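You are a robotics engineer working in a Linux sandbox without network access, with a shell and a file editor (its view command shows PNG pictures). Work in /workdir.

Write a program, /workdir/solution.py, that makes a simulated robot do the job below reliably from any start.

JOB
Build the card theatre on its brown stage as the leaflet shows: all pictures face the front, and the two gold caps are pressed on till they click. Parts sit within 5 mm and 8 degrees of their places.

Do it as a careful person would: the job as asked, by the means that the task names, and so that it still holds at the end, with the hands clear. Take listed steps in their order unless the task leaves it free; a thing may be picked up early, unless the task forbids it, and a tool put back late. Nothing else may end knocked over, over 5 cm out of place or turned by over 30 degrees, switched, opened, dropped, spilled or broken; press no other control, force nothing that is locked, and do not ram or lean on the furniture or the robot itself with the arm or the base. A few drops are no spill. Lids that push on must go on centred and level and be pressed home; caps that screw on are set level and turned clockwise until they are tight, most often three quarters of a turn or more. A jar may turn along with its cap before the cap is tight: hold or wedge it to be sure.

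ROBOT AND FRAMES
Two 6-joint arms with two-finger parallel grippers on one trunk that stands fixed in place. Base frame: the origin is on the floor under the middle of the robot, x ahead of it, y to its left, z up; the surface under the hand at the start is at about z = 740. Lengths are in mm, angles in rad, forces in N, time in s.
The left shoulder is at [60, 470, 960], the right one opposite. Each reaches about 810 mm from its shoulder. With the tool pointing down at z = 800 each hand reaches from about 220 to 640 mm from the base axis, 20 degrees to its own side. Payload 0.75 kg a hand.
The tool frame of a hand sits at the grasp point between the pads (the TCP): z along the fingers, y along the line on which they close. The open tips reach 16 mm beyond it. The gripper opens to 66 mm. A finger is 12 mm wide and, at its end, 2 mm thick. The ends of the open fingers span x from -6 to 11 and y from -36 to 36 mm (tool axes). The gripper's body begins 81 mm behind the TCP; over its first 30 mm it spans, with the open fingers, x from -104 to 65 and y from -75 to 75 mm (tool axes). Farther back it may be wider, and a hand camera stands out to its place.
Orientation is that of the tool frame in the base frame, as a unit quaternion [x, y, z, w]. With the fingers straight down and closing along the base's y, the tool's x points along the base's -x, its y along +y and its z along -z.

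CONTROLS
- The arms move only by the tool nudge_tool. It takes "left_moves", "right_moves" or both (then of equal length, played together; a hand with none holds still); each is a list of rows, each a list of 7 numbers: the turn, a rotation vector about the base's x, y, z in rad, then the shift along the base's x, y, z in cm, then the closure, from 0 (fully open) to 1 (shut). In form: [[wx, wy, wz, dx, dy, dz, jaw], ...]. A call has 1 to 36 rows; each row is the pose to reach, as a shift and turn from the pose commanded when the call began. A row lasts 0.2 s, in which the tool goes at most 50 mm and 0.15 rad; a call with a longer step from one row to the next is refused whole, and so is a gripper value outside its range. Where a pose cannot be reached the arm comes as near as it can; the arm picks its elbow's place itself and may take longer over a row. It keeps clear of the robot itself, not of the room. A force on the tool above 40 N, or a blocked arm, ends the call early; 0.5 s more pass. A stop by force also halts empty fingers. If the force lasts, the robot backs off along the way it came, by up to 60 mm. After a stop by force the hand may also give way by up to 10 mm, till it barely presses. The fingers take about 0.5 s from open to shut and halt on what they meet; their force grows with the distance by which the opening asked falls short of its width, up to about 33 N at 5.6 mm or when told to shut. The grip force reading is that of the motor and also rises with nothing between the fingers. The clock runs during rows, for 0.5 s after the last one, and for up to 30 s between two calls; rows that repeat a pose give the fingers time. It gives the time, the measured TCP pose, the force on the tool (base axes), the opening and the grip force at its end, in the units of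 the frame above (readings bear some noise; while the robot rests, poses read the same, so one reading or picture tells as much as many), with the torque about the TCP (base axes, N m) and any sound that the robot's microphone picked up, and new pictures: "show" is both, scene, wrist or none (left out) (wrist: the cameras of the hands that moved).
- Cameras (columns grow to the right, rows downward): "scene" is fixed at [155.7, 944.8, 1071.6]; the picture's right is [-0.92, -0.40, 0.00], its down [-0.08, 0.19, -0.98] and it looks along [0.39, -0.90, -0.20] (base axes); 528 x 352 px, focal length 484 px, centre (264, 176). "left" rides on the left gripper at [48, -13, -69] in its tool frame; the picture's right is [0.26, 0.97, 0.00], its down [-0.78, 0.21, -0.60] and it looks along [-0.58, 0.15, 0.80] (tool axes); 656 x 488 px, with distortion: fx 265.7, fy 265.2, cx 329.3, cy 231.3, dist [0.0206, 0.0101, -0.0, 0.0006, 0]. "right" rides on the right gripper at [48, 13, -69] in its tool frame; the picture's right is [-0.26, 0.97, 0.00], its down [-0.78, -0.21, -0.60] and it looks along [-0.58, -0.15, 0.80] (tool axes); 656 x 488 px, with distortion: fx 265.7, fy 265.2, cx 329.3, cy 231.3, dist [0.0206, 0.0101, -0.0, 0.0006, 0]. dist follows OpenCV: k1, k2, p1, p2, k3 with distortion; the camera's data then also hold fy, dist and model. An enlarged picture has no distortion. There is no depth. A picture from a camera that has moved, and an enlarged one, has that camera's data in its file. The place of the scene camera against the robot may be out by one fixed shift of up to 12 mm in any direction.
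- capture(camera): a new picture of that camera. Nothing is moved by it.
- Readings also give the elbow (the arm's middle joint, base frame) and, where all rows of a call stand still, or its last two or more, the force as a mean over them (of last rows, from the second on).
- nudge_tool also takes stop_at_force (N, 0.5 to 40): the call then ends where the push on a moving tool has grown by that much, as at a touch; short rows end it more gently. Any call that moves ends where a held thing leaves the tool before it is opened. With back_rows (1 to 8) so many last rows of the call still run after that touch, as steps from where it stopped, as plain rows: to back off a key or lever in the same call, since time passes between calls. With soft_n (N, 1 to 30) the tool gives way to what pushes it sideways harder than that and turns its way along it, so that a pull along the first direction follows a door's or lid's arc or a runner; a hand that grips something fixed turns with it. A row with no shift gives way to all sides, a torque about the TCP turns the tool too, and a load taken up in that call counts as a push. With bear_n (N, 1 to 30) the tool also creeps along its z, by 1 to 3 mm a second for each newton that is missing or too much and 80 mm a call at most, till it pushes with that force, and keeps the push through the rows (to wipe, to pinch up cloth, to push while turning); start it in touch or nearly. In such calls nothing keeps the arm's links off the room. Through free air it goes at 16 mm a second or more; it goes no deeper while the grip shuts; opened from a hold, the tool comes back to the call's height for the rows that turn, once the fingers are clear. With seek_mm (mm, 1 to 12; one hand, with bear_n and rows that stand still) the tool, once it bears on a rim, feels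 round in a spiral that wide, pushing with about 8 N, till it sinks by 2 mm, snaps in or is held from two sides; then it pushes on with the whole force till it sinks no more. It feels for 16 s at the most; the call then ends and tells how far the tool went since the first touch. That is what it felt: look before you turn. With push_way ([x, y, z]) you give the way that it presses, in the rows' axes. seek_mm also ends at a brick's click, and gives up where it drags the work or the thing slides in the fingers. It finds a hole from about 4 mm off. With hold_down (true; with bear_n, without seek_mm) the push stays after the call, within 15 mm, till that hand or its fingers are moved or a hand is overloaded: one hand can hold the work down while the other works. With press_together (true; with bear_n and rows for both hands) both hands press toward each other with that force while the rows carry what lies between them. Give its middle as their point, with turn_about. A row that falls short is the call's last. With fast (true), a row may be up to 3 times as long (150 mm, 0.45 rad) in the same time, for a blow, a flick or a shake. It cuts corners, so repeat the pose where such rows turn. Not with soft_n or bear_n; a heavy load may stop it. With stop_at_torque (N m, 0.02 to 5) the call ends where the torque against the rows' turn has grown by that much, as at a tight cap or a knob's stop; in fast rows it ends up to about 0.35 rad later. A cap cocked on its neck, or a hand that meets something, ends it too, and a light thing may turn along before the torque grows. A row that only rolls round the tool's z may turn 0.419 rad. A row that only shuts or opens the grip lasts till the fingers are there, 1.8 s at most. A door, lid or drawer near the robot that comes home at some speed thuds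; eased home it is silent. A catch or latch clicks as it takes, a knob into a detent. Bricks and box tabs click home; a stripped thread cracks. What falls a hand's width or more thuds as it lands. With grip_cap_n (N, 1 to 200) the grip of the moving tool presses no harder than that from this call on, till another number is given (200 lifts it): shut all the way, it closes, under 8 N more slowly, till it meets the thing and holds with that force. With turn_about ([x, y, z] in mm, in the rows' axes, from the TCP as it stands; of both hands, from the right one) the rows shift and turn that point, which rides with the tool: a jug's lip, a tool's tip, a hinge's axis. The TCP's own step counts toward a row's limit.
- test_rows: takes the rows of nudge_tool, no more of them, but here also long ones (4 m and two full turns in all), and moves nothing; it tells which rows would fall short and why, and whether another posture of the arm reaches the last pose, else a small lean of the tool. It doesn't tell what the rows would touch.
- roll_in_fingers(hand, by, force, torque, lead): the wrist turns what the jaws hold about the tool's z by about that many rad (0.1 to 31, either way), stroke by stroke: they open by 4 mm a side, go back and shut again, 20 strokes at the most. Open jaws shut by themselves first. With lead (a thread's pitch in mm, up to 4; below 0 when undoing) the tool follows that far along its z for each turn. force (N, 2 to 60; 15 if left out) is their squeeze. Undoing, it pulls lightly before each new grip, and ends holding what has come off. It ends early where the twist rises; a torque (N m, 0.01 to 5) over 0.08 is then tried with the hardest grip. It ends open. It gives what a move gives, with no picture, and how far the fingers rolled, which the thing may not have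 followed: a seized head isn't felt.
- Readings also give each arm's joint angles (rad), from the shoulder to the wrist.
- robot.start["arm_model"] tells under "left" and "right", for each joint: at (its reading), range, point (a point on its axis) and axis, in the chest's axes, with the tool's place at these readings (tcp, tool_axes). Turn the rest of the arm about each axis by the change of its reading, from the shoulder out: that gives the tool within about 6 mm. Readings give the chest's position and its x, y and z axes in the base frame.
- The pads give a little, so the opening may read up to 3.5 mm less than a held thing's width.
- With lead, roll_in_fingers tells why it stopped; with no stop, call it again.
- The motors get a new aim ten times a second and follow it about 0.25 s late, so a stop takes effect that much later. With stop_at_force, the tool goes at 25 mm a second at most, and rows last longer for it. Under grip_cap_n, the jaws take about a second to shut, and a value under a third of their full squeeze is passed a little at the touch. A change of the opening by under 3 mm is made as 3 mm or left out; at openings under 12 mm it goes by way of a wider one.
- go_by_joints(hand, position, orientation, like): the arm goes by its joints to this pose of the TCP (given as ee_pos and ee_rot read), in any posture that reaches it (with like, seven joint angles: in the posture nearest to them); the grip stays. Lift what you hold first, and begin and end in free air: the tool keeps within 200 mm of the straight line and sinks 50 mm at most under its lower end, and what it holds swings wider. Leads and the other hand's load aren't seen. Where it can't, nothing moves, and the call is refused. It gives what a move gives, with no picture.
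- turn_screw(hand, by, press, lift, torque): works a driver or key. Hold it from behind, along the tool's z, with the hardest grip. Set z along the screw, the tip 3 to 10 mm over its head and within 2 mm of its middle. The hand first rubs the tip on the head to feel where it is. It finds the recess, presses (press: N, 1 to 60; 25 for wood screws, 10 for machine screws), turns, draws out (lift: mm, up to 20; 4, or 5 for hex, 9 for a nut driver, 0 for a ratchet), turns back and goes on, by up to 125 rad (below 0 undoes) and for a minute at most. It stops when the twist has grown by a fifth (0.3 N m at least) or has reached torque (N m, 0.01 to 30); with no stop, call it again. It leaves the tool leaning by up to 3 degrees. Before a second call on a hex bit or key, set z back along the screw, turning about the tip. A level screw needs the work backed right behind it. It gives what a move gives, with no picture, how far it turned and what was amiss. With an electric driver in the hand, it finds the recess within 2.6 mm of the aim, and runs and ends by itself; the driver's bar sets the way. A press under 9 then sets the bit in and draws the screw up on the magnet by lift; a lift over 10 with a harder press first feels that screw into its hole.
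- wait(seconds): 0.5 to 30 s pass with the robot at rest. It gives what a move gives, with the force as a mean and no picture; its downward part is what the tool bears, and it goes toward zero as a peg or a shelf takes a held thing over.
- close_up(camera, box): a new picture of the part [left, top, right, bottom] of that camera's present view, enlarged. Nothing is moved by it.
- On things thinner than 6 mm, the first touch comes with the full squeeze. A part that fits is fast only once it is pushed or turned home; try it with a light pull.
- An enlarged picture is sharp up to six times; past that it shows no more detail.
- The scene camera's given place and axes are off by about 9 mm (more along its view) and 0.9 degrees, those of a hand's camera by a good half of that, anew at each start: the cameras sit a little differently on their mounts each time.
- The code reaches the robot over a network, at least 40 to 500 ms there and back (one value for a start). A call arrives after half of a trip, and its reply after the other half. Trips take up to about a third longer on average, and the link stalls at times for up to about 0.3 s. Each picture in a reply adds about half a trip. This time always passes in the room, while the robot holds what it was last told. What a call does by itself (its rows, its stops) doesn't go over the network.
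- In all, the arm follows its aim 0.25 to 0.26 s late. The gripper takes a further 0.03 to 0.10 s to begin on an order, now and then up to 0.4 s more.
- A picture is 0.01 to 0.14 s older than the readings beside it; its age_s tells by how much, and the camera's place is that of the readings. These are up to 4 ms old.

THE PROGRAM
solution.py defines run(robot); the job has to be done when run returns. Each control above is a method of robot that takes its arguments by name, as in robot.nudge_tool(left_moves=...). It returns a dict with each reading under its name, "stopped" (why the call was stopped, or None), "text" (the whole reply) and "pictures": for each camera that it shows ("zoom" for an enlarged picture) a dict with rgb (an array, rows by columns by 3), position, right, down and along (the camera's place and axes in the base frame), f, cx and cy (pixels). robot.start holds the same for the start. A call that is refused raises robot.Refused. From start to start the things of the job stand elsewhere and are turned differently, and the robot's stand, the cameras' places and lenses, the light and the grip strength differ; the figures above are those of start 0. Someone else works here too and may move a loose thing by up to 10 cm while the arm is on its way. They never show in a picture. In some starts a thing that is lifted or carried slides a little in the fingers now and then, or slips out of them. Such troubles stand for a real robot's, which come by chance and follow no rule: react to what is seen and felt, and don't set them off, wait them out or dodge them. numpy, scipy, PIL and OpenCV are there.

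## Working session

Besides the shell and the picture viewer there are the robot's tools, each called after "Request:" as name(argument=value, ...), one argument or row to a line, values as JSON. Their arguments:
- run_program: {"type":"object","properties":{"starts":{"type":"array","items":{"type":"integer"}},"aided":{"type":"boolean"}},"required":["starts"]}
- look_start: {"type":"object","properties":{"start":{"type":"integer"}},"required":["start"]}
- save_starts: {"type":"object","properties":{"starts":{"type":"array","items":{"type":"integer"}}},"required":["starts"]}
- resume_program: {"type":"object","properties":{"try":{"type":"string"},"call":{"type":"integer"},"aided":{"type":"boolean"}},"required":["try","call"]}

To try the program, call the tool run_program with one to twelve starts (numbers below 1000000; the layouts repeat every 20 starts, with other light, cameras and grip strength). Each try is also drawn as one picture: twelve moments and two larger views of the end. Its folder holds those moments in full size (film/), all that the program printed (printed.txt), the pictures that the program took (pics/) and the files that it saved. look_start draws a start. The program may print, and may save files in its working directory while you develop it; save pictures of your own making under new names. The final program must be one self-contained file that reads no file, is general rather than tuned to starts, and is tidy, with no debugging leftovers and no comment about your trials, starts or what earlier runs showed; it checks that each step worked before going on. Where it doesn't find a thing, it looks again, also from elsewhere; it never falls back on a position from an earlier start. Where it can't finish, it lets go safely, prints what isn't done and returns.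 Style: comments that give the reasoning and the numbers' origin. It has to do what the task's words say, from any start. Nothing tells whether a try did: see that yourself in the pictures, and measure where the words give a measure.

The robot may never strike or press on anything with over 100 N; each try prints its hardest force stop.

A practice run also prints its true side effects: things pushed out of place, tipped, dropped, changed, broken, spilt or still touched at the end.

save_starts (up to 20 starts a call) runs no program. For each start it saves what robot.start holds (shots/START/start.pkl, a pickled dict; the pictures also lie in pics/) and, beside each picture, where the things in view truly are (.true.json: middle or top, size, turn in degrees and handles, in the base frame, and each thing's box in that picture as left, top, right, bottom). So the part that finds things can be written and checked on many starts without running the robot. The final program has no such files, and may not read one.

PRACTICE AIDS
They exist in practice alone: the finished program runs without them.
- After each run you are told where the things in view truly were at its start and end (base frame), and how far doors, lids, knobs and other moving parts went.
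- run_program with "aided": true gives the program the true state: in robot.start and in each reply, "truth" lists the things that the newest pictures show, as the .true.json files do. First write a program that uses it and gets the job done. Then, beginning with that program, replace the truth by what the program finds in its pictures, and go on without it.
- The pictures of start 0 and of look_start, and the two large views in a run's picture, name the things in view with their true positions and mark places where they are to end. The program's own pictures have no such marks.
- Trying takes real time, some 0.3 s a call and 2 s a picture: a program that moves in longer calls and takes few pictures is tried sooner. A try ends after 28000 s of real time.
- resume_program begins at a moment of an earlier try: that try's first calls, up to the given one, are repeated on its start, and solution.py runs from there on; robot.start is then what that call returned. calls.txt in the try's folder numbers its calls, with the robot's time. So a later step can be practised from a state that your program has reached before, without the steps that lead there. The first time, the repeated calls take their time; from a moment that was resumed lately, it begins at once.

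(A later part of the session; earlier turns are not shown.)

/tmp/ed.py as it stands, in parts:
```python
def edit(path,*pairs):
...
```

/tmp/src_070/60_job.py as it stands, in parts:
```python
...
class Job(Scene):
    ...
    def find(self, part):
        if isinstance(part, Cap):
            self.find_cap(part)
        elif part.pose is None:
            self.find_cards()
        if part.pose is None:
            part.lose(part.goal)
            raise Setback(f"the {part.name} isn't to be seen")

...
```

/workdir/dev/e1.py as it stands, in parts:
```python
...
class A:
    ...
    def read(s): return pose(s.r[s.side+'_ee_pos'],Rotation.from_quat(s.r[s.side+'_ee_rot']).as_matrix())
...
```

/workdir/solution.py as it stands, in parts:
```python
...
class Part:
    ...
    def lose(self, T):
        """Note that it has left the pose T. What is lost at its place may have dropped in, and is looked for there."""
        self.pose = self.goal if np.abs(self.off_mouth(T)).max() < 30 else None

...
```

```bash
cd /workdir && dev/build.sh && cat src/10_geometry.py src/20_kit.py; sed -n '1,/^class Search/p' src/30_vision.py; sed -n '/^def likeness/,/^def evidence/p' src/30_vision.py; awk 'length>120' solution.py; grep -n -i "trial\|earlier\|debug\|open(\|pickle\|truth" solution.py
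```

```text
2223 solution.py
"""Builds the card theatre on its stage, in the order of the leaflet.

The slots forgive about a millimetre, while the arms' readings are out by several. So all work is done in the
kit's own frame: the hands' cameras find their poses from the kit's edges, and the parts from their printed
outlines. One hand carries a part, and the other one watches how it lies in the fingers and whether it went in.
Whatever doesn't work out raises a Setback; the robot then takes stock and tries that step in another way.
"""
import contextlib
import copy
import functools
import heapq

import cv2
import numpy as np
from scipy import ndimage
from scipy.spatial.distance import cdist
from scipy.spatial.transform import Rotation

DEG = np.pi / 180
EX, EY, EZ = np.eye(3)


# ----------------------------------------------------------------------------------------------
# Rigid motions: 4 x 4 matrices, lengths in mm
# ----------------------------------------------------------------------------------------------

def unit(v):
    v = np.asarray(v, float)
    return v / np.maximum(np.linalg.norm(v, axis=-1, keepdims=True), 1e-12)


def rot(vector):
    return cv2.Rodrigues(np.asarray(vector, float))[0]


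def pose(position=(0, 0, 0), rotation=None):
    T = np.eye(4)
    T[:3, 3] = position
    if rotation is not None:
        T[:3, :3] = rotation
    return T


def inv(T):
    return pose(-T[:3, :3].T @ T[:3, 3], T[:3, :3].T)


def apply(T, points):
    return np.asarray(points, float) @ T[:3, :3].T + T[:3, 3]


def moved(T, step):
    """T shifted by step[:3] and turned about its own origin by step[3:], both in outer axes."""
    return pose(T[:3, 3] + step[:3], rot(step[3:]) @ T[:3, :3])


def step_between(A, B):
    """The step for which moved(A, step) is B."""
    return np.r_[B[:3, 3] - A[:3, 3], Rotation.from_matrix(B[:3, :3] @ A[:3, :3].T).as_rotvec()]


def shifted(T, shift):
    return pose(T[:3, 3] + shift, T[:3, :3])


def turn_about(point, vector):
    R = rot(vector)
    return pose(point - R @ point, R)


def firmness_about(T, frame, mm, degrees):
    """The inverse covariance of a step of T that shifts along and turns about a frame's axes by about so much."""
    R, J = frame[:3, :3], np.zeros((6, 6))
    J[:3, :3], J[3:, 3:], J[:3, 3:] = R, R, np.cross(R.T, T[:3, 3] - frame[:3, 3]).T
    return np.linalg.inv(J @ np.diag(np.r_[mm, np.multiply(degrees, DEG)] ** 2) @ J.T)


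# ----------------------------------------------------------------------------------------------
# The arm's kinematics. The lengths are those of robot.start["arm_model"] with all joints at zero.
# ----------------------------------------------------------------------------------------------

UPPER_ARM = np.array([59.56, 0, 300.0])
UPPER_LENGTH = np.linalg.norm(UPPER_ARM)
STRAIGHT_ELBOW = np.arctan2(UPPER_ARM[0], UPPER_ARM[2])
FOREARM = 300.0
WRIST_TO_TCP = 199.74
FINGERS_DOWN = np.diag([-1.0, 1, -1])


def rot_y(a):
    c, s = np.cos(a), np.sin(a)
    return np.array([[c, 0, s], [0, 1, 0], [-s, 0, c]])


def rot_z(a):
    c, s = np.cos(a), np.sin(a)
    return np.array([[c, -s, 0], [s, c, 0], [0, 0, 1]])


def arm_points(shoulder, q):
    """Elbow, wrist and tool pose for six joint angles."""
    R = rot_z(q[0]) @ rot_y(q[1])
    elbow = shoulder + R @ UPPER_ARM
    R = R @ rot_y(q[2])
    wrist = elbow + FOREARM * R[:, 2]
    R = R @ rot_z(q[3]) @ rot_y(q[4]) @ rot_z(q[5])
    return elbow, wrist, pose(wrist + WRIST_TO_TCP * R[:, 2], R)


def forward(shoulder, q):
    return arm_points(shoulder, q)[2]


def inverse(shoulder, T):
    """Joint angles with the elbow up; beyond the arm's reach, those of the straight arm."""
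    w = T[:3, 3] - WRIST_TO_TCP * T[:3, 2] - shoulder
    bend = np.arccos(np.clip((w @ w - UPPER_LENGTH ** 2 - FOREARM ** 2) / (2 * UPPER_LENGTH * FOREARM), -1, 1))
    upper = np.arctan2(np.hypot(w[0], w[1]), w[2]) - np.arctan2(FOREARM * np.sin(bend),
                                                                UPPER_LENGTH + FOREARM * np.cos(bend))
    waist = np.arctan2(w[1], w[0])
    M = (rot_z(waist) @ rot_y(upper + bend)).T @ T[:3, :3]
    return np.array([waist, upper - STRAIGHT_ELBOW, bend + STRAIGHT_ELBOW, np.arctan2(M[1, 2], M[0, 2]),
                     np.arccos(np.clip(M[2, 2], -1, 1)), np.arctan2(M[2, 1], -M[2, 0])])


# ----------------------------------------------------------------------------------------------
# The kit. Its frame has the origin in the middle of the mat's top, x toward the stage's back, y to
# the left and z up. All sizes are measured in pictures against the mat's 50 mm grid.
# ----------------------------------------------------------------------------------------------

MAT, GRID, PINE, WALNUT, SHADE = (135, 145, 152), (235, 238, 235), (245, 220, 160), (160, 115, 75), (45, 30, 20)
BOARD_DEPTH, BOARD_THICKNESS = 330.0, 16.0
MAT_HEIGHT = 740 + BOARD_THICKNESS
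STAGE_TOP, APRON_TOP, RACK_TOP = 18.8, 10.0, 18.0
STAGE_ROWS = -33.0 + 21 * np.arange(7)
GRID_X, GRID_Y = -0.2 + 49.62 * np.arange(-3, 4), 49.85 * np.arange(-7.5, 8)
RACK_ROWS = -110.0 + 55 * np.arange(5)
# Solid blocks as (x from, x to, y from, y to, top): stage, apron, two racks and the stage's four cleats.
STAGE = (-45, 104.4, -109.4, 109.4, STAGE_TOP)
APRON = (-75, -45, -110, 110, APRON_TOP)
RACKS = [(-124, 124, 157, 387, RACK_TOP), (-124, 124, -387, -157, RACK_TOP)]
CLEATS = [(-83, -76, -17, 17, 9), (106, 113, -17, 17, 9), (-2, 32, 111, 118, 9), (-2, 32, -118, -111, 9)]
BLOCKS = [STAGE, APRON] + RACKS + CLEATS
# The top of the left one of the two pegs for the caps.
PEG = (-60.0, 35.0, 18.0)
# A slot is flanked by two stripes of colour: row, middle, length, colour.
MARKS = [(0, 80, 30, (245, 80, 70)), (0, -80, 30, (245, 80, 70)), (1, 0, 100, (105, 175, 250)),
         (2, -30, 16, (200, 240, 110)), (2, 22, 20, (255, 230, 100)), (3, 58, 34, (120, 220, 90)),
         (3, -58, 34, (120, 220, 90)), (4, 0, 80, (80, 235, 215)), (5, -58, 22, (255, 165, 90)),
         (5, -8, 28, (250, 250, 250)), (5, 50, 22, (255, 180, 225)), (6, 0, 160, (220, 240, 252))]
# From a row's middle to a stripe's two sides, and to the seams in the wood that run along the row.
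STRIPE, SEAM = (2.7, 6.5), 2.15


class Edges:
    """Points on edges that a camera can find.

    point, along: where the edge is and its direction; inward: toward the side that has the colour
    inner; outer: the other side's colour (NaN if it can be anything); width: 0 for a step, else the
    width of a line of the colour inner; face, hidden: normals of faces that have to look toward and away
    from the camera for the edge to appear so (0 for none).
    """
    FIELDS = ("point", "along", "inward", "inner", "outer", "width", "face", "hidden")

    def __init__(self, parts):
        for i, name in enumerate(self.FIELDS):
            setattr(self, name, np.concatenate([part[i] for part in parts]))

    @staticmethod
    def line(a, b, inward, inner, outer=None, width=0.0, face=(0, 0, 0), hidden=(0, 0, 0), spacing=2.5, trim=0.7):
        a, b = np.asarray(a, float), np.asarray(b, float)
        length = np.linalg.norm(b - a)
        n = max(1, int((length - 2 * trim) / spacing))
        at = trim + (length - 2 * trim) * (np.arange(n) + 0.5) / n
        outer = [np.nan] * 3 if outer is None else outer
        rest = [np.tile(np.asarray(v, float), (n, 1)) for v in (unit(b - a), inward, inner, outer, face, hidden)]
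        return [a + at[:, None] * unit(b - a), *rest[:4], np.full(n, width), *rest[4:]]

    def pick(self, which):
        return Edges([[getattr(self, name)[which] for name in self.FIELDS]])


def kit_edges():
    """The mat's grid, the stripes and seams, and the brinks of the blocks."""
    line, parts = Edges.line, []
    for x in GRID_X:
        parts.append(line((x, -385, 0), (x, 385, 0), EX, GRID, MAT, 1.0, spacing=4))
    for y in GRID_Y:
        parts.append(line((-155, y, 0), (155, y, 0), EY, GRID, MAT, 1.0))
    for row, y, length, colour in MARKS:
        x, y0, y1, z = STAGE_ROWS[row], y - length / 2, y + length / 2, STAGE_TOP
        for s in (-1, 1):
            near, far = x + s * STRIPE[0], x + s * STRIPE[1]
            parts.append(line((far, y0, z), (far, y1, z), -s * EX, colour, WALNUT))
            parts.append(line((near, y0, z), (near, y1, z), s * EX, colour, SHADE, spacing=5))
            parts.append(line((near, y0, z), (far, y0, z), EY, colour, WALNUT, spacing=0.8, trim=1.0))
            parts.append(line((near, y1, z), (far, y1, z), -EY, colour, WALNUT, spacing=0.8, trim=1.0))
    for row, x in enumerate(STAGE_ROWS):
        ends = [-110] + sorted(y + s * (n / 2 + 3) for r, y, n, _ in MARKS if r == row for s in (-1, 1)) + [110]
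        for y0, y1 in zip(ends[::2], ends[1::2]):
            for s in (-SEAM, SEAM):
                parts.append(line((x + s, y0, STAGE_TOP), (x + s, y1, STAGE_TOP), EX, SHADE, WALNUT, 0.6, spacing=6))
    for block in [STAGE, APRON] + RACKS:
        x0, x1, y0, y1, z = block
        wood = PINE if block in RACKS else WALNUT
        for a, b, out in (((x0, y0), (x0, y1), -EX), ((x1, y0), (x1, y1), EX),
                          ((x0, y0), (x1, y0), -EY), ((x0, y1), (x1, y1), EY)):
            if a[0] == b[0] == STAGE[0]:
                continue
            parts.append(line((*a, z), (*b, z), -out, wood, MAT, hidden=out))
            # A rack's front is bevelled, and the bevel is nearly as light as the top.
            brink = z - 3.4 * abs(out[0]) * (block in RACKS)
            parts.append(line((*a, brink), (*b, brink), -out, wood, np.multiply(wood, 0.6), face=out))
    for x0, x1, y0, y1, z in RACKS:
        for x in RACK_ROWS:
            for s in (-SEAM, SEAM):
                parts.append(line((x + s, y0, z), (x + s, y1, z), EX, (190, 150, 80), PINE, 0.6, spacing=5))
    return Edges(parts)


def kit_colours():
    """Points on the kit's upper faces with their colours, for finding it roughly."""
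    points, colours = [], []
    for x in np.arange(-152, 160, 16.0):
        for y in np.arange(-216, 220, 16.0):
            under = [b for b in BLOCKS if b[0] < x < b[1] and b[2] < y < b[3]]
            if not any(abs(x - STAGE_ROWS[r]) < 8 and abs(y - m) < n / 2 + 2 for r, m, n, _ in MARKS):
                points.append((x, y, under[0][4] if under else 0))
                colours.append(MAT if not under else WALNUT if under[0] in (STAGE, APRON) else PINE)
    for row, middle, length, colour in MARKS:
        for y in np.linspace(3 - length / 2, length / 2 - 3, int(length / 8) + 1):
            for s in (-1, 1):
                points.append((STAGE_ROWS[row] + s * np.mean(STRIPE), middle + y, STAGE_TOP))
                colours.append(0.7 * np.array(colour) + 0.3 * np.array(WALNUT))
    return np.array(points), np.array(colours, float)


KIT_EDGES = kit_edges()
ON_STAGE = (np.abs(KIT_EDGES.point[:, 1]) < RACKS[0][2] - 1) & (KIT_EDGES.point[:, 2] > 1)
KIT_POINTS, KIT_COLOURS = kit_colours()

# The finger, measured from its outline at three openings: its end lies 16 mm beyond the TCP, spans x from
# -1.4 to 8.6 mm and is 1.6 mm thick; the slopes are per mm behind the end. The pads meet at their ends.
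OPENING, FINGER_END = 66.0, 16.0
PINCH = np.array([3.6, 0, FINGER_END])
PAD_SLOPE = 0.0914


def finger_corner(side, gap, near, outside, back):
    """A corner of one finger's cross-section, so far back from its end, in the tool frame."""
    x = 8.57 + 0.214 * back if near else -1.4 - 0.3415 * back
    y = gap / 2 + (1.62 + 0.405 * back if outside else PAD_SLOPE * back)
    return np.array([x, side * y, FINGER_END - back])


def finger_edges(gap):
    parts, dark, light = [], (30, 30, 30), (190, 180, 160)
    for s in (-1, 1):
        middle = np.mean([finger_corner(s, gap, n, o, b) for n in (0, 1) for o in (0, 1) for b in (0, 12)], 0)
        for a, b in (((1, 1, 3), (1, 1, 38)), ((0, 0, 2), (0, 0, 38)), ((0, 0, 0), (1, 0, 0))):
            a, b = finger_corner(s, gap, *a), finger_corner(s, gap, *b)
            inward = middle - a - unit(b - a) * ((middle - a) @ unit(b - a))
            parts.append(Edges.line(a, b, unit(inward), dark, light, spacing=1.0))
    return Edges(parts)


# ----------------------------------------------------------------------------------------------
# Pictures: fitting known shapes to edges
# ----------------------------------------------------------------------------------------------

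class View:
    """One picture with its lens. place: the camera's pose in the kit's frame; hand: the one that took it."""

    def __init__(self, picture):
        self.rgb = picture["rgb"].astype(np.float32)
        self.f = np.array([picture["f"], picture.get("fy", picture["f"])])
        self.centre = np.array([picture["cx"], picture["cy"]]) - 0.5
        self.dist = np.array(picture.get("dist", np.zeros(5)), float)
        self.size = np.array(self.rgb.shape[1::-1])
        self.place, self.hand = np.eye(4), None
        self.blind = np.zeros(self.rgb.shape[:2], np.uint8)

    def project(self, points):
        """Pixels of points given in the camera's frame."""
        z = np.maximum(points[..., 2], 1e-3)
        x, y = np.clip(points[..., 0] / z, -9, 9), np.clip(points[..., 1] / z, -9, 9)
        k1, k2, p1, p2, k3 = self.dist
        r2 = np.minimum(x * x + y * y, 3)
        g = 1 + r2 * (k1 + r2 * (k2 + r2 * k3))
        bent = np.stack([x * g + 2 * p1 * x * y + p2 * (r2 + 2 * x * x),
                         y * g + p1 * (r2 + 2 * y * y) + 2 * p2 * x * y], -1)
        return bent * self.f + self.centre

    def pixels(self, points):
        return self.project(apply(inv(self.place), points))

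    def shows(self, pixels, margin=4):
        inside = ((pixels > margin) & (pixels < self.size - 1 - margin)).all(-1)
        at = np.clip(pixels, 0, self.size - 1).astype(int)
        return inside & (self.blind[at[..., 1], at[..., 0]] == 0)

    def sample(self, pixels, image=None):
        pixels = pixels.astype(np.float32)
        return cv2.remap(self.rgb if image is None else image, pixels[..., 0], pixels[..., 1], cv2.INTER_LINEAR,
                         borderMode=cv2.BORDER_REPLICATE)

    def mask_fingers(self, mount, gap):
        """Mark the hand's own fingers, from 3 mm outside their outline, as a part that shows nothing."""
        for s in (-1, 1):
            corners = [finger_corner(s, gap, n, o, b) for n in (0, 1) for o in (0, 1) for b in range(0, 77, 4)]
            corners = np.array(corners + [(32, s * (gap / 2 + y), -48) for y in (6, 24)])
            corners[:, 1] = s * np.minimum(s * corners[:, 1], gap / 2 + 25)
            hull = cv2.convexHull(np.clip(self.project(apply(inv(mount), corners)), -5000, 5000).astype(np.int32))
            cv2.fillConvexPoly(self.blind, hull, 1)
        self.blind = cv2.dilate(self.blind, np.ones((2 * int(self.f[0] / 65) + 1,) * 2, np.uint8))


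def behind_blocks(eye, points):
    """Which points of the kit's frame the kit's own blocks hide from the eye."""
    hidden = np.zeros(len(points), bool)
    way = eye - points
    way[np.abs(way) < 1e-9] = 1e-9
    for x0, x1, y0, y1, top in BLOCKS:
        a, b = (np.array([x0, y0, -1]) - points) / way, (np.array([x1, y1, top - 0.3]) - points) / way
        hidden |= np.maximum(np.minimum(a, b).max(1), 0) < np.maximum(a, b).min(1)
    return hidden


class Search:
def likeness(view, features, kits):
    """How well the kit's colours match the picture, for each of many poses of it in the camera's frame."""
    wanted, out = colour_features(KIT_COLOURS), []
    for some in np.array_split(kits, len(kits) // 500 + 1):
        cam = np.einsum("nij,pj->npi", some[:, :3, :3], KIT_POINTS, optimize=True) + some[:, None, :3, 3]
        at = view.project(cam)
        seen = (view.shows(at, 0) & (cam[..., 2] > 20))[..., None]
        count = seen.sum(1, keepdims=True) + 1e-6
        a, b = view.sample(at, features) * seen, wanted * seen
        a, b = (a - a.sum(1, keepdims=True) / count) * seen, (b - b.sum(1, keepdims=True) / count) * seen
        match = (a * b).sum((1, 2)) / np.sqrt((a * a).sum((1, 2)) * (b * b).sum((1, 2)) + 1e-6)
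        out.append(match * (count.ravel() / len(KIT_POINTS)) ** 0.3)
    return np.concatenate(out)


def match_colours(view, kit, rng):
    """Improve a rough pose of the kit in the camera's frame by random search."""
    spread = np.array([20, 20, 8, 0.06, 0.06, 0.06])
    mean, root = np.zeros(6), np.diag(spread)
    px_per_mm = view.f[0] / np.linalg.norm(kit[:3, 3])
    for blur in (9, 9, 6, 6, 4, 4, 3, 3, 2, 2, 1.5, 1.5, 1.5, 1.5):
        features = colour_features(cv2.GaussianBlur(view.rgb, (0, 0), blur * px_per_mm))
        steps = mean + rng.standard_normal((400, 6)) @ root.T
        score = likeness(view, features, np.array([kit @ moved(np.eye(4), s) for s in steps]))
        best = steps[np.argsort(0.002 * ((steps / spread) ** 2).sum(1) - score)[:40]]
        root = np.linalg.cholesky((best - mean).T @ (best - mean) / len(best) + np.diag(spread * 0.02) ** 2)
        mean = best.mean(0)
    return kit @ moved(np.eye(4), mean)


def find_mount(picture, gap, mount):
    """The camera's true pose in the tool's frame, from the outline of the black fingers in its picture."""
    view, edges = View(picture), finger_edges(gap)
    # A finger's lit faces have up to 0.4 of the table's brightness, the mat has 0.6: this leaves the outline alone.
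    light = view.rgb.max(2, keepdims=True)
    view.rgb = np.repeat(200 * np.clip(light / np.percentile(light, 75), 0.35, 0.6), 3, axis=2).astype(np.float32)
    shifts = np.mgrid[-18:19:1.5, -18:19:1.5, -18:19:3].reshape(3, -1).T
    poses = np.array([shifted(inv(mount), shift) for shift in shifts])
    firmness = np.diag(1 / np.array([6, 6, 6, 0.5 * DEG, 0.5 * DEG, 0.5 * DEG]) ** 2)
    start = poses[evidence(view, edges, poses, 1.2).argmax()]
    fit = Fit([(view, np.eye(4), edges)], inv(mount), firmness, (8, 4), start)
    fit = Fit([(View(picture), np.eye(4), edges)], inv(mount), firmness, (3, 2), fit.pose)
    return inv(fit.pose), fit.share


def evidence(view, edges, poses, blur):
```

```bash
cd /workdir && cat > /tmp/e.py <<'EOF'
exec(open('/workdir/dev/ed.py').read())
edit('src/60_job.py',
("""            part.lose(part.goal)
""","""            # The next attempt looks whether it stands in its place after all.
            part.pose = part.goal
"""))
EOF
python3 /tmp/e.py && dev/build.sh && cp -r src /tmp/src_071 && cp solution.py /tmp/solution_071.py && md5sum solution.py && python3 -c "import solution" && tail -22 solution.py
```

```text
2224 solution.py
57d205f843432cdfa0cf9fe532e8d139  solution.py
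                    self.persist(self.lay_down, hand)
                self.persist(self.stand_aside, hand)
            except (Setback, self.robot.Refused) as trouble:
                print(f"The {hand.side} hand isn't clear of the work: {trouble}.")


def run(robot):
    job = Job(robot)
    try:
        job.find_kit()
        job.persist(job.find_cards)
        for part in job.parts:
            job.persist(job.build, part)
        job.persist(job.straighten_roof)
        print("The theatre is built.")
    except (Setback, robot.Refused) as trouble:
        # Later steps would cover the missing part, so the work ends here.
        missing = [part.name for part in job.parts if not part.built]
        print(f"Stopped, because {trouble}. Not done: {', '.join(missing) or 'straightening the roof'}.")
        with contextlib.suppress(robot.Refused):
            job.recover()
    job.finish()
```

Request:
run_program(
  starts=[5006,5007,5008,5010,5013,5014,5017,5018,5019,5002,5003,5012],
)

```text
start 5006: the program ran to its end; ended at 1341 s after 729 calls; force stops 0; side effects: none; picture: runs/071_start5006/film.png
truly, at the start (base frame, mm): blue waves card middle [390.0, 302.0, 775.0], turned -90.0 degrees; teal waves card middle [390.0, -227.0, 779.0], turned -90.0 degrees; duck figure middle [390.0, 189.0, 790.0], turned -90.0 degrees; frog figure middle [390.0, -307.0, 787.0], turned -90.0 degrees; boat figure middle [390.0, -367.0, 797.0], turned -90.0 degrees; reeds card middle [445.0, 197.0, 800.0], turned -90.0 degrees; reeds card middle [445.0, -227.0, 800.0], turned -90.0 degrees; blossom tree middle [443.0, 297.0, 808.0], turned -90.0 degrees; autumn tree middle [443.0, -327.0, 808.0], turned -90.0 degrees; backdrop middle [608.0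, 257.0, 827.0], turned -90.0 degrees; curtain arch middle [613.0, -287.0, 827.0], turned -90.0 degrees; roof rail middle [500.0, 257.0, 773.0], turned -90.0 degrees; roof rail middle [500.0, -287.0, 773.0], turned -90.0 degrees; purple bunting card middle [555.0, 257.0, 779.0], turned -90.0 degrees; cream bunting card middle [555.0, -287.0, 779.0], turned -90.0 degrees; footlight cap middle [375.0, 69.0, 765.0], turned -90.0 degrees
truly, at the end (base frame, mm): blue waves card middle [489.0, -16.0, 776.0], turned -90.0 degrees; teal waves card middle [552.0, -15.0, 780.0], turned -90.0 degrees; duck figure middle [510.0, 4.0, 791.0], turned -91.0 degrees; frog figure middle [510.0, -45.0, 788.0], turned -90.0 degrees; boat figure middle [573.0, -23.0, 798.0], turned -90.0 degrees; reeds card middle [531.0, 43.0, 801.0], turned -90.0 degrees; reeds card middle [531.0, -73.0, 801.0], turned -90.0 degrees; blossom tree middle [572.0, 34.0, 809.0], turned -90.0 degrees; autumn tree middle [572.0, -73.0, 809.0], turned -90.0 degrees; backdrop middle [594.0, -16.0, 828.0], turned -90.0 degrees; curtain arch middle [468.0, -16.0, 828.0], turned -90.0 degrees; roof rail middle [531.0, 62.0, 891.0], turned 0.0 degrees; roof rail middle [531.0, -93.0, 891.0], turned 180.0 degrees; purple bunting card middle [552.0, -16.0, 892.0], turned -90.0 degrees; cream bunting card middle [510.0, -15.0, 892.0], turned -90.0 degrees; footlight cap middle [441.0, 20.0, 776.0], turned -90.0 degrees
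The theatre is built.

start 5007: the program ran to its end; ended at 1111 s after 694 calls; force stops 0; side effects: none; picture: runs/071_start5007/film.png
truly, at the start (base frame, mm): blue waves card middle [340.0, 252.0, 775.0], turned -90.0 degrees; teal waves card middle [340.0, -277.0, 779.0], turned -90.0 degrees; duck figure middle [340.0, 139.0, 790.0], turned -90.0 degrees; frog figure middle [340.0, -357.0, 787.0], turned -90.0 degrees; boat figure middle [340.0, -417.0, 797.0], turned -90.0 degrees; reeds card middle [395.0, 147.0, 800.0], turned -90.0 degrees; reeds card middle [395.0, -277.0, 800.0], turned -90.0 degrees; blossom tree middle [393.0, 247.0, 808.0], turned -90.0 degrees; autumn tree middle [393.0, -377.0, 808.0], turned -90.0 degrees; backdrop middle [558.0, 207.0, 827.0], turned -90.0 degrees; curtain arch middle [563.0, -337.0, 827.0], turned -90.0 degrees; roof rail middle [450.0, 207.0, 773.0], turned -90.0 degrees; roof rail middle [450.0, -337.0, 773.0], turned -90.0 degrees; purple bunting card middle [505.0, 207.0, 779.0], turned -90.0 degrees; cream bunting card middle [505.0, -337.0, 779.0], turned -90.0 degrees; footlight cap middle [321.0, -25.0, 765.0], turned -21.0 degrees
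truly, at the end (base frame, mm): blue waves card middle [439.0, -65.0, 776.0], turned -90.0 degrees; teal waves card middle [502.0, -64.0, 780.0], turned -90.0 degrees; duck figure middle [460.0, -45.0, 791.0], turned -90.0 degrees; frog figure middle [460.0, -94.0, 788.0], turned -90.0 degrees; boat figure middle [523.0, -72.0, 798.0], turned -90.0 degrees; reeds card middle [481.0, -7.0, 801.0], turned -90.0 degrees; reeds card middle [481.0, -123.0, 801.0], turned -90.0 degrees; blossom tree middle [524.0, -15.0, 809.0], turned -90.0 degrees; autumn tree middle [523.0, -123.0, 809.0], turned -90.0 degrees; backdrop middle [544.0, -65.0, 828.0], turned -90.0 degrees; curtain arch middle [418.0, -65.0, 828.0], turned -90.0 degrees; roof rail middle [482.0, 13.0, 891.0], turned 0.0 degrees; roof rail middle [481.0, -143.0, 891.0], turned -180.0 degrees; purple bunting card middle [502.0, -64.0, 892.0], turned -90.0 degrees; cream bunting card middle [461.0, -65.0, 892.0], turned -90.0 degrees; footlight cap middle [391.0, -99.0, 776.0], turned -20.0 degrees
The theatre is built.

start 5008: the program ran to its end; ended at 1309 s after 763 calls; force stops 0; side effects: none; picture: runs/071_start5008/film.png
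truly, at the start (base frame, mm): blue waves card middle [390.0, 302.0, 775.0], turned -90.0 degrees; teal waves card middle [390.0, -227.0, 779.0], turned -90.0 degrees; duck figure middle [390.0, 189.0, 790.0], turned -90.0 degrees; frog figure middle [390.0, -307.0, 787.0], turned -90.0 degrees; boat figure middle [390.0, -367.0, 797.0], turned -90.0 degrees; reeds card middle [445.0, 197.0, 800.0], turned -90.0 degrees; reeds card middle [445.0, -227.0, 800.0], turned -90.0 degrees; blossom tree middle [443.0, 297.0, 808.0], turned -90.0 degrees; autumn tree middle [443.0, -327.0, 808.0], turned -90.0 degrees; backdrop middle [608.0, 257.0, 827.0], turned -90.0 degrees; curtain arch middle [613.0, -287.0, 827.0], turned -90.0 degrees; roof rail middle [500.0, 257.0, 773.0], turned -90.0 degrees; roof rail middle [500.0, -287.0, 773.0], turned -90.0 degrees; purple bunting card middle [555.0, 257.0, 779.0], turned -90.0 degrees; cream bunting card middle [555.0, -287.0, 779.0], turned -90.0 degrees; footlight cap middle [356.0, 78.0, 765.0], turned -117.0 degrees
truly, at the end (base frame, mm): blue waves card middle [489.0, -15.0, 776.0], turned -90.0 degrees; teal waves card middle [552.0, -14.0, 780.0], turned -90.0 degrees; duck figure middle [510.0, 5.0, 791.0], turned -90.0 degrees; frog figure middle [509.0, -44.0, 788.0], turned -90.0 degrees; boat figure middle [573.0, -22.0, 798.0], turned -90.0 degrees; reeds card middle [531.0, 43.0, 801.0], turned -90.0 degrees; reeds card middle [530.0, -72.0, 801.0], turned -90.0 degrees; autumn tree middle [571.0, -72.0, 809.0], turned -90.0 degrees; backdrop middle [594.0, -14.0, 828.0], turned -90.0 degrees; curtain arch middle [468.0, -14.0, 828.0], turned -90.0 degrees; roof rail middle [531.0, 63.0, 891.0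], turned 0.0 degrees; roof rail middle [531.0, -92.0, 891.0], turned 180.0 degrees; purple bunting card middle [552.0, -15.0, 892.0], turned -90.0 degrees; cream bunting card middle [510.0, -13.0, 892.0], turned -90.0 degrees; footlight cap middle [441.0, -49.0, 776.0], turned -117.0 degrees; footlight cap middle [441.0, 21.0, 776.0], turned 146.0 degrees
The theatre is built.

start 5010: the program ran to its end; ended at 1248 s after 702 calls; force stops 0; side effects: none; picture: runs/071_start5010/film.png
truly, at the start (base frame, mm): blue waves card middle [390.0, 402.0, 775.0], turned -90.0 degrees; teal waves card middle [390.0, -127.0, 779.0], turned -90.0 degrees; duck figure middle [390.0, 289.0, 790.0], turned -90.0 degrees; frog figure middle [390.0, -207.0, 787.0], turned -90.0 degrees; boat figure middle [390.0, -267.0, 797.0], turned -90.0 degrees; reeds card middle [445.0, 297.0, 800.0], turned -90.0 degrees; reeds card middle [445.0, -127.0, 800.0], turned -90.0 degrees; blossom tree middle [443.0, 397.0, 808.0], turned -90.0 degrees; autumn tree middle [443.0, -227.0, 808.0], turned -90.0 degrees; backdrop middle [608.0, 357.0, 827.0], turned -90.0 degrees; curtain arch middle [613.0, -187.0, 827.0], turned -90.0 degrees; roof rail middle [500.0, 357.0, 773.0], turned -90.0 degrees; roof rail middle [500.0, -187.0, 773.0], turned -90.0 degrees; purple bunting card middle [555.0, 357.0, 779.0], turned -90.0 degrees; cream bunting card middle [555.0, -187.0, 779.0], turned -90.0 degrees; footlight cap middle [375.0, 169.0, 765.0], turned -90.0 degrees
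truly, at the end (base frame, mm): blue waves card middle [489.0, 84.0, 776.0], turned -90.0 degrees; teal waves card middle [552.0, 85.0, 780.0], turned -90.0 degrees; duck figure middle [510.0, 103.0, 791.0], turned -89.0 degrees; frog figure middle [510.0, 55.0, 788.0], turned -90.0 degrees; boat figure middle [573.0, 76.0, 798.0], turned -89.0 degrees; reeds card middle [530.0, 142.0, 801.0], turned -90.0 degrees; reeds card middle [531.0, 26.0, 801.0], turned -90.0 degrees; blossom tree middle [574.0, 134.0, 809.0], turned -90.0 degrees; autumn tree middle [572.0, 27.0, 809.0], turned -90.0 degrees; backdrop middle [594.0, 85.0, 828.0], turned -90.0 degrees; curtain arch middle [468.0, 84.0, 828.0], turned -90.0 degrees; roof rail middle [530.0, 163.0, 891.0], turned 0.0 degrees; roof rail middle [531.0, 7.0, 891.0], turned -180.0 degrees; purple bunting card middle [552.0, 84.0, 892.0], turned -90.0 degrees; cream bunting card middle [510.0, 84.0, 892.0], turned -90.0 degrees; footlight cap middle [441.0, 119.0, 776.0], turned -98.0 degrees
The theatre is built.

start 5013: the program ran to its end; ended at 1332 s after 765 calls; force stops 0; side effects: none; picture: runs/071_start5013/film.png
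truly, at the start (base frame, mm): blue waves card middle [390.0, 302.0, 775.0], turned -90.0 degrees; teal waves card middle [390.0, -227.0, 779.0], turned -90.0 degrees; duck figure middle [390.0, 189.0, 790.0], turned -90.0 degrees; frog figure middle [390.0, -307.0, 787.0], turned -90.0 degrees; boat figure middle [390.0, -367.0, 797.0], turned -90.0 degrees; reeds card middle [445.0, 197.0, 800.0], turned -90.0 degrees; reeds card middle [445.0, -227.0, 800.0], turned -90.0 degrees; blossom tree middle [443.0, 297.0, 808.0], turned -90.0 degrees; autumn tree middle [443.0, -327.0, 808.0], turned -90.0 degrees; backdrop middle [608.0, 257.0, 827.0], turned -90.0 degrees; curtain arch middle [613.0, -287.0, 827.0], turned -90.0 degrees; roof rail middle [500.0, 257.0, 773.0], turned -90.0 degrees; roof rail middle [500.0, -287.0, 773.0], turned -90.0 degrees; purple bunting card middle [555.0, 257.0, 779.0], turned -90.0 degrees; cream bunting card middle [555.0, -287.0, 779.0], turned -90.0 degrees; footlight cap middle [375.0, 69.0, 765.0], turned -90.0 degrees
truly, at the end (base frame, mm): blue waves card middle [489.0, -15.0, 776.0], turned -90.0 degrees; teal waves card middle [552.0, -14.0, 780.0], turned -90.0 degrees; duck figure middle [510.0, 5.0, 791.0], turned -91.0 degrees; frog figure middle [510.0, -44.0, 788.0], turned -90.0 degrees; boat figure middle [573.0, -22.0, 798.0], turned -90.0 degrees; reeds card middle [531.0, 43.0, 801.0], turned -90.0 degrees; reeds card middle [531.0, -73.0, 801.0], turned -90.0 degrees; blossom tree middle [573.0, 35.0, 809.0], turned -90.0 degrees; autumn tree middle [572.0, -72.0, 809.0], turned -90.0 degrees; backdrop middle [593.0, -14.0, 828.0], turned -90.0 degrees; curtain arch middle [467.0, -14.0, 828.0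], turned -90.0 degrees; roof rail middle [530.0, 64.0, 891.0], turned 0.0 degrees; roof rail middle [530.0, -92.0, 891.0], turned 180.0 degrees; purple bunting card middle [551.0, -15.0, 892.0], turned -90.0 degrees; cream bunting card middle [509.0, -13.0, 892.0], turned -90.0 degrees; footlight cap middle [441.0, -49.0, 776.0], turned -92.0 degrees
Trying again: the right rail stands farther aside than it seemed
The theatre is built.

start 5014: the program ran to its end; ended at 1336 s after 749 calls; force stops 0; side effects: none; picture: runs/071_start5014/film.png
truly, at the start (base frame, mm): blue waves card middle [390.0, 402.0, 775.0], turned -90.0 degrees; teal waves card middle [390.0, -127.0, 779.0], turned -90.0 degrees; duck figure middle [390.0, 289.0, 790.0], turned -90.0 degrees; frog figure middle [390.0, -207.0, 787.0], turned -90.0 degrees; boat figure middle [390.0, -267.0, 797.0], turned -90.0 degrees; reeds card middle [445.0, 297.0, 800.0], turned -90.0 degrees; reeds card middle [445.0, -127.0, 800.0], turned -90.0 degrees; blossom tree middle [443.0, 397.0, 808.0], turned -90.0 degrees; autumn tree middle [443.0, -227.0, 808.0], turned -90.0 degrees; backdrop middle [608.0, 357.0, 827.0], turned -90.0 degrees; curtain arch middle [613.0, -187.0, 827.0], turned -90.0 degrees; roof rail middle [500.0, 357.0, 773.0], turned -90.0 degrees; roof rail middle [500.0, -187.0, 773.0], turned -90.0 degrees; purple bunting card middle [555.0, 357.0, 779.0], turned -90.0 degrees; cream bunting card middle [555.0, -187.0, 779.0], turned -90.0 degrees; footlight cap middle [366.0, 165.0, 765.0], turned -112.0 degrees
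truly, at the end (base frame, mm): blue waves card middle [489.0, 84.0, 776.0], turned -90.0 degrees; teal waves card middle [552.0, 84.0, 780.0], turned -90.0 degrees; duck figure middle [510.0, 103.0, 791.0], turned -90.0 degrees; frog figure middle [510.0, 55.0, 788.0], turned -90.0 degrees; boat figure middle [573.0, 76.0, 798.0], turned -90.0 degrees; reeds card middle [532.0, 142.0, 801.0], turned -90.0 degrees; reeds card middle [531.0, 26.0, 801.0], turned -90.0 degrees; blossom tree middle [573.0, 134.0, 809.0], turned -90.0 degrees; autumn tree middle [573.0, 27.0, 809.0], turned -90.0 degrees; backdrop middle [594.0, 84.0, 828.0], turned -90.0 degrees; curtain arch middle [468.0, 84.0, 828.0], turned -90.0 degrees; roof rail middle [530.0, 161.0, 891.0], turned 0.0 degrees; roof rail middle [531.0, 6.0, 891.0], turned -180.0 degrees; purple bunting card middle [552.0, 83.0, 892.0], turned -90.0 degrees; cream bunting card middle [510.0, 85.0, 892.0], turned -90.0 degrees; footlight cap middle [441.0, 119.0, 776.0], turned -111.0 degrees
Trying again: the left cap is no longer where it was
The theatre is built.

start 5017: the program ran to its end; ended at 1255 s after 745 calls; force stops 0; side effects: none; picture: runs/071_start5017/film.png
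truly, at the start (base frame, mm): blue waves card middle [340.0, 352.0, 775.0], turned -90.0 degrees; teal waves card middle [340.0, -177.0, 779.0], turned -90.0 degrees; duck figure middle [340.0, 239.0, 790.0], turned -90.0 degrees; frog figure middle [340.0, -257.0, 787.0], turned -90.0 degrees; boat figure middle [340.0, -317.0, 797.0], turned -90.0 degrees; reeds card middle [395.0, 247.0, 800.0], turned -90.0 degrees; reeds card middle [395.0, -177.0, 800.0], turned -90.0 degrees; blossom tree middle [393.0, 347.0, 808.0], turned -90.0 degrees; autumn tree middle [393.0, -277.0, 808.0], turned -90.0 degrees; backdrop middle [558.0, 307.0, 827.0], turned -90.0 degrees; curtain arch middle [563.0, -237.0, 827.0], turned -90.0 degrees; roof rail middle [450.0, 307.0, 773.0], turned -90.0 degrees; roof rail middle [450.0, -237.0, 773.0], turned -90.0 degrees; purple bunting card middle [505.0, 307.0, 779.0], turned -90.0 degrees; cream bunting card middle [505.0, -237.0, 779.0], turned -90.0 degrees; footlight cap middle [308.0, 139.0, 765.0], turned 68.0 degrees
truly, at the end (base frame, mm): blue waves card middle [439.0, 34.0, 776.0], turned -90.0 degrees; teal waves card middle [502.0, 35.0, 780.0], turned -90.0 degrees; duck figure middle [460.0, 54.0, 791.0], turned -90.0 degrees; frog figure middle [460.0, 5.0, 788.0], turned -91.0 degrees; boat figure middle [523.0, 26.0, 798.0], turned -90.0 degrees; reeds card middle [481.0, 92.0, 801.0], turned -90.0 degrees; reeds card middle [481.0, -24.0, 801.0], turned -90.0 degrees; blossom tree middle [523.0, 84.0, 809.0], turned -90.0 degrees; autumn tree middle [521.0, -23.0, 809.0], turned -90.0 degrees; backdrop middle [544.0, 35.0, 828.0], turned -90.0 degrees; curtain arch middle [418.0, 35.0, 828.0], turned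 -90.0 degrees; roof rail middle [481.0, 113.0, 891.0], turned 0.0 degrees; roof rail middle [481.0, -43.0, 891.0], turned 180.0 degrees; purple bunting card middle [502.0, 34.0, 892.0], turned -90.0 degrees; cream bunting card middle [460.0, 36.0, 892.0], turned -90.0 degrees; footlight cap middle [391.0, 70.0, 776.0], turned 71.0 degrees
The theatre is built.

start 5018: the program ran to its end; ended at 1214 s after 722 calls; force stops 0; side effects: none; picture: runs/071_start5018/film.png
truly, at the start (base frame, mm): blue waves card middle [340.0, 352.0, 775.0], turned -90.0 degrees; teal waves card middle [340.0, -177.0, 779.0], turned -90.0 degrees; duck figure middle [340.0, 239.0, 790.0], turned -90.0 degrees; frog figure middle [340.0, -257.0, 787.0], turned -90.0 degrees; boat figure middle [340.0, -317.0, 797.0], turned -90.0 degrees; reeds card middle [395.0, 247.0, 800.0], turned -90.0 degrees; reeds card middle [395.0, -177.0, 800.0], turned -90.0 degrees; blossom tree middle [393.0, 347.0, 808.0], turned -90.0 degrees; autumn tree middle [393.0, -277.0, 808.0], turned -90.0 degrees; backdrop middle [558.0, 307.0, 827.0], turned -90.0 degrees; curtain arch middle [563.0, -237.0, 827.0], turned -90.0 degrees; roof rail middle [450.0, 307.0, 773.0], turned -90.0 degrees; roof rail middle [450.0, -237.0, 773.0], turned -90.0 degrees; purple bunting card middle [505.0, 307.0, 779.0], turned -90.0 degrees; cream bunting card middle [505.0, -237.0, 779.0], turned -90.0 degrees; footlight cap middle [325.0, 119.0, 765.0], turned -90.0 degrees
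truly, at the end (base frame, mm): blue waves card middle [439.0, 36.0, 776.0], turned -90.0 degrees; teal waves card middle [502.0, 36.0, 780.0], turned -90.0 degrees; duck figure middle [460.0, 56.0, 791.0], turned -90.0 degrees; frog figure middle [460.0, 6.0, 788.0], turned -90.0 degrees; boat figure middle [523.0, 27.0, 798.0], turned -90.0 degrees; reeds card middle [481.0, 93.0, 801.0], turned -90.0 degrees; reeds card middle [481.0, -22.0, 801.0], turned -90.0 degrees; blossom tree middle [521.0, 85.0, 809.0], turned -90.0 degrees; autumn tree middle [524.0, -22.0, 809.0], turned -90.0 degrees; backdrop middle [544.0, 36.0, 828.0], turned -90.0 degrees; curtain arch middle [418.0, 35.0, 828.0], turned -90.0 degrees; roof rail middle [481.0, 114.0, 891.0], turned 0.0 degrees; roof rail middle [481.0, -42.0, 891.0], turned -180.0 degrees; purple bunting card middle [502.0, 35.0, 892.0], turned -90.0 degrees; cream bunting card middle [460.0, 35.0, 892.0], turned -90.0 degrees; footlight cap middle [391.0, 71.0, 776.0], turned -90.0 degrees
The theatre is built.

start 5019: the program ran to its end; ended at 1311 s after 727 calls; force stops 0; side effects: none; picture: runs/071_start5019/film.png
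truly, at the start (base frame, mm): blue waves card middle [290.0, 202.0, 775.0], turned -90.0 degrees; teal waves card middle [290.0, -327.0, 779.0], turned -90.0 degrees; duck figure middle [290.0, 90.0, 790.0], turned -90.0 degrees; frog figure middle [290.0, -407.0, 787.0], turned -90.0 degrees; boat figure middle [290.0, -467.0, 797.0], turned -90.0 degrees; reeds card middle [345.0, 97.0, 800.0], turned -90.0 degrees; reeds card middle [345.0, -327.0, 800.0], turned -90.0 degrees; blossom tree middle [343.0, 197.0, 808.0], turned -90.0 degrees; autumn tree middle [344.0, -427.0, 808.0], turned -90.0 degrees; backdrop middle [508.0, 157.0, 827.0], turned -90.0 degrees; curtain arch middle [513.0, -387.0, 827.0], turned -90.0 degrees; roof rail middle [400.0, 157.0, 773.0], turned -90.0 degrees; roof rail middle [400.0, -387.0, 773.0], turned -90.0 degrees; purple bunting card middle [455.0, 157.0, 779.0], turned -90.0 degrees; cream bunting card middle [455.0, -387.0, 779.0], turned -90.0 degrees; footlight cap middle [275.0, -31.0, 765.0], turned -90.0 degrees
truly, at the end (base frame, mm): blue waves card middle [389.0, -115.0, 776.0], turned -90.0 degrees; teal waves card middle [452.0, -114.0, 780.0], turned -90.0 degrees; duck figure middle [410.0, -94.0, 791.0], turned -91.0 degrees; frog figure middle [410.0, -144.0, 788.0], turned -90.0 degrees; boat figure middle [473.0, -122.0, 798.0], turned -90.0 degrees; reeds card middle [431.0, -56.0, 801.0], turned -90.0 degrees; reeds card middle [431.0, -172.0, 801.0], turned -90.0 degrees; blossom tree middle [473.0, -64.0, 809.0], turned -90.0 degrees; autumn tree middle [473.0, -172.0, 809.0], turned -90.0 degrees; backdrop middle [494.0, -114.0, 828.0], turned -90.0 degrees; curtain arch middle [368.0, -114.0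, 828.0], turned -90.0 degrees; roof rail middle [431.0, -36.0, 891.0], turned 0.0 degrees; roof rail middle [431.0, -192.0, 891.0], turned -180.0 degrees; purple bunting card middle [452.0, -113.0, 892.0], turned -90.0 degrees; cream bunting card middle [410.0, -114.0, 892.0], turned -90.0 degrees; footlight cap middle [341.0, -79.0, 776.0], turned -90.0 degrees
The theatre is built.

start 5002: the program ran to its end; ended at 1381 s after 889 calls; force stops 0; side effects: none; picture: runs/071_start5002/film.png
truly, at the start (base frame, mm): blue waves card middle [490.0, 252.0, 775.0], turned -90.0 degrees; teal waves card middle [490.0, -277.0, 779.0], turned -90.0 degrees; duck figure middle [490.0, 139.0, 790.0], turned -90.0 degrees; frog figure middle [490.0, -357.0, 787.0], turned -90.0 degrees; reeds card middle [545.0, 147.0, 800.0], turned -90.0 degrees; reeds card middle [545.0, -277.0, 800.0], turned -90.0 degrees; blossom tree middle [543.0, 247.0, 808.0], turned -90.0 degrees; autumn tree middle [543.0, -377.0, 808.0], turned -90.0 degrees; backdrop middle [708.0, 207.0, 827.0], turned -90.0 degrees; curtain arch middle [713.0, -337.0, 827.0], turned -90.0 degrees; roof rail middle [600.0, 207.0, 773.0], turned -90.0 degrees; roof rail middle [600.0, -337.0, 773.0], turned -90.0 degrees; purple bunting card middle [655.0, 207.0, 779.0], turned -90.0 degrees; cream bunting card middle [655.0, -337.0, 779.0], turned -90.0 degrees; footlight cap middle [460.0, 27.0, 765.0], turned 95.0 degrees; footlight cap middle [475.0, -138.0, 765.0], turned 69.0 degrees
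truly, at the end (base frame, mm): blue waves card middle [589.0, -65.0, 776.0], turned -90.0 degrees; teal waves card middle [651.0, -64.0, 780.0], turned -90.0 degrees; duck figure middle [610.0, -45.0, 791.0], turned -90.0 degrees; frog figure middle [609.0, -95.0, 788.0], turned -90.0 degrees; boat figure middle [672.0, -72.0, 798.0], turned -90.0 degrees; reeds card middle [630.0, -7.0, 801.0], turned -90.0 degrees; reeds card middle [631.0, -123.0, 801.0], turned -90.0 degrees; blossom tree middle [671.0, -15.0, 809.0], turned -90.0 degrees; autumn tree middle [671.0, -123.0, 809.0], turned -90.0 degrees; backdrop middle [694.0, -65.0, 828.0], turned -90.0 degrees; curtain arch middle [568.0, -65.0, 828.0], turned -90.0 degrees; roof rail middle [631.0, 13.0, 891.0], turned 0.0 degrees; roof rail middle [630.0, -143.0, 892.0], turned -180.0 degrees; purple bunting card middle [651.0, -66.0, 892.0], turned -90.0 degrees; cream bunting card middle [610.0, -65.0, 892.0], turned -90.0 degrees; footlight cap middle [541.0, -30.0, 776.0], turned 102.0 degrees
Trying again: the backdrop has shifted in the fingers
Trying again: the left rail has shifted in the fingers
The theatre is built.

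start 5003: the program ran to its end; ended at 1659 s after 789 calls; force stops 0; side effects: none; picture: runs/071_start5003/film.png
truly, at the start (base frame, mm): blue waves card middle [490.0, 352.0, 775.0], turned -90.0 degrees; teal waves card middle [490.0, -177.0, 779.0], turned -90.0 degrees; duck figure middle [490.0, 239.0, 790.0], turned -90.0 degrees; frog figure middle [490.0, -257.0, 787.0], turned -90.0 degrees; boat figure middle [490.0, -317.0, 797.0], turned -90.0 degrees; reeds card middle [545.0, 247.0, 800.0], turned -90.0 degrees; reeds card middle [545.0, -177.0, 800.0], turned -90.0 degrees; blossom tree middle [543.0, 347.0, 808.0], turned -90.0 degrees; autumn tree middle [543.0, -277.0, 808.0], turned -90.0 degrees; backdrop middle [708.0, 307.0, 827.0], turned -90.0 degrees; curtain arch middle [713.0, -237.0, 827.0], turned -90.0 degrees; roof rail middle [600.0, 307.0, 773.0], turned -90.0 degrees; roof rail middle [600.0, -237.0, 773.0], turned -90.0 degrees; purple bunting card middle [655.0, 307.0, 779.0], turned -90.0 degrees; cream bunting card middle [655.0, -237.0, 779.0], turned -90.0 degrees; footlight cap middle [475.0, 119.0, 765.0], turned -90.0 degrees
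truly, at the end (base frame, mm): blue waves card middle [588.0, 36.0, 776.0], turned -90.0 degrees; teal waves card middle [651.0, 36.0, 780.0], turned -90.0 degrees; duck figure middle [609.0, 55.0, 791.0], turned -90.0 degrees; frog figure middle [609.0, 5.0, 788.0], turned -90.0 degrees; boat figure middle [673.0, 28.0, 798.0], turned -90.0 degrees; reeds card middle [629.0, 93.0, 801.0], turned -90.0 degrees; reeds card middle [629.0, -23.0, 801.0], turned -90.0 degrees; blossom tree middle [672.0, 85.0, 809.0], turned -90.0 degrees; autumn tree middle [672.0, -23.0, 809.0], turned -90.0 degrees; backdrop middle [694.0, 36.0, 828.0], turned -90.0 degrees; curtain arch middle [568.0, 36.0, 828.0], turned -90.0 degrees; roof rail middle [631.0, 114.0, 891.0], turned 0.0 degrees; roof rail middle [631.0, -42.0, 891.0], turned 180.0 degrees; purple bunting card middle [652.0, 36.0, 892.0], turned -90.0 degrees; cream bunting card middle [610.0, 37.0, 892.0], turned -90.0 degrees; footlight cap middle [540.0, 71.0, 776.0], turned -90.0 degrees
The theatre is built.

start 5012: the program ran to its end; ended at 1495 s after 875 calls; force stops 0; side effects: none; picture: runs/071_start5012/film.png
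truly, at the start (base frame, mm): blue waves card middle [490.0, 352.0, 775.0], turned -90.0 degrees; teal waves card middle [490.0, -177.0, 779.0], turned -90.0 degrees; duck figure middle [490.0, 239.0, 790.0], turned -90.0 degrees; frog figure middle [490.0, -257.0, 787.0], turned -90.0 degrees; boat figure middle [490.0, -317.0, 797.0], turned -90.0 degrees; reeds card middle [545.0, 247.0, 800.0], turned -90.0 degrees; reeds card middle [545.0, -177.0, 800.0], turned -90.0 degrees; blossom tree middle [543.0, 347.0, 808.0], turned -90.0 degrees; autumn tree middle [543.0, -277.0, 808.0], turned -90.0 degrees; backdrop middle [708.0, 307.0, 827.0], turned -90.0 degrees; curtain arch middle [713.0, -237.0, 827.0], turned -90.0 degrees; roof rail middle [600.0, 307.0, 773.0], turned -90.0 degrees; roof rail middle [600.0, -237.0, 773.0], turned -90.0 degrees; purple bunting card middle [655.0, 307.0, 779.0], turned -90.0 degrees; cream bunting card middle [655.0, -237.0, 779.0], turned -90.0 degrees; footlight cap middle [460.0, 75.0, 765.0], turned -153.0 degrees
truly, at the end (base frame, mm): blue waves card middle [589.0, 36.0, 776.0], turned -90.0 degrees; teal waves card middle [652.0, 35.0, 780.0], turned -90.0 degrees; duck figure middle [610.0, 55.0, 791.0], turned -90.0 degrees; frog figure middle [610.0, 6.0, 788.0], turned -90.0 degrees; boat figure middle [671.0, 27.0, 798.0], turned -90.0 degrees; reeds card middle [631.0, 94.0, 801.0], turned -90.0 degrees; reeds card middle [631.0, -22.0, 801.0], turned -90.0 degrees; blossom tree middle [674.0, 86.0, 809.0], turned -90.0 degrees; autumn tree middle [674.0, -23.0, 809.0], turned -90.0 degrees; backdrop middle [694.0, 35.0, 828.0], turned -90.0 degrees; curtain arch middle [568.0, 35.0, 828.0], turned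 -90.0 degrees; roof rail middle [631.0, 113.0, 891.0], turned 0.0 degrees; roof rail middle [631.0, -43.0, 891.0], turned 180.0 degrees; purple bunting card middle [652.0, 35.0, 892.0], turned -90.0 degrees; cream bunting card middle [610.0, 36.0, 892.0], turned -90.0 degrees; footlight cap middle [541.0, 71.0, 776.0], turned -155.0 degrees
The theatre is built.
```

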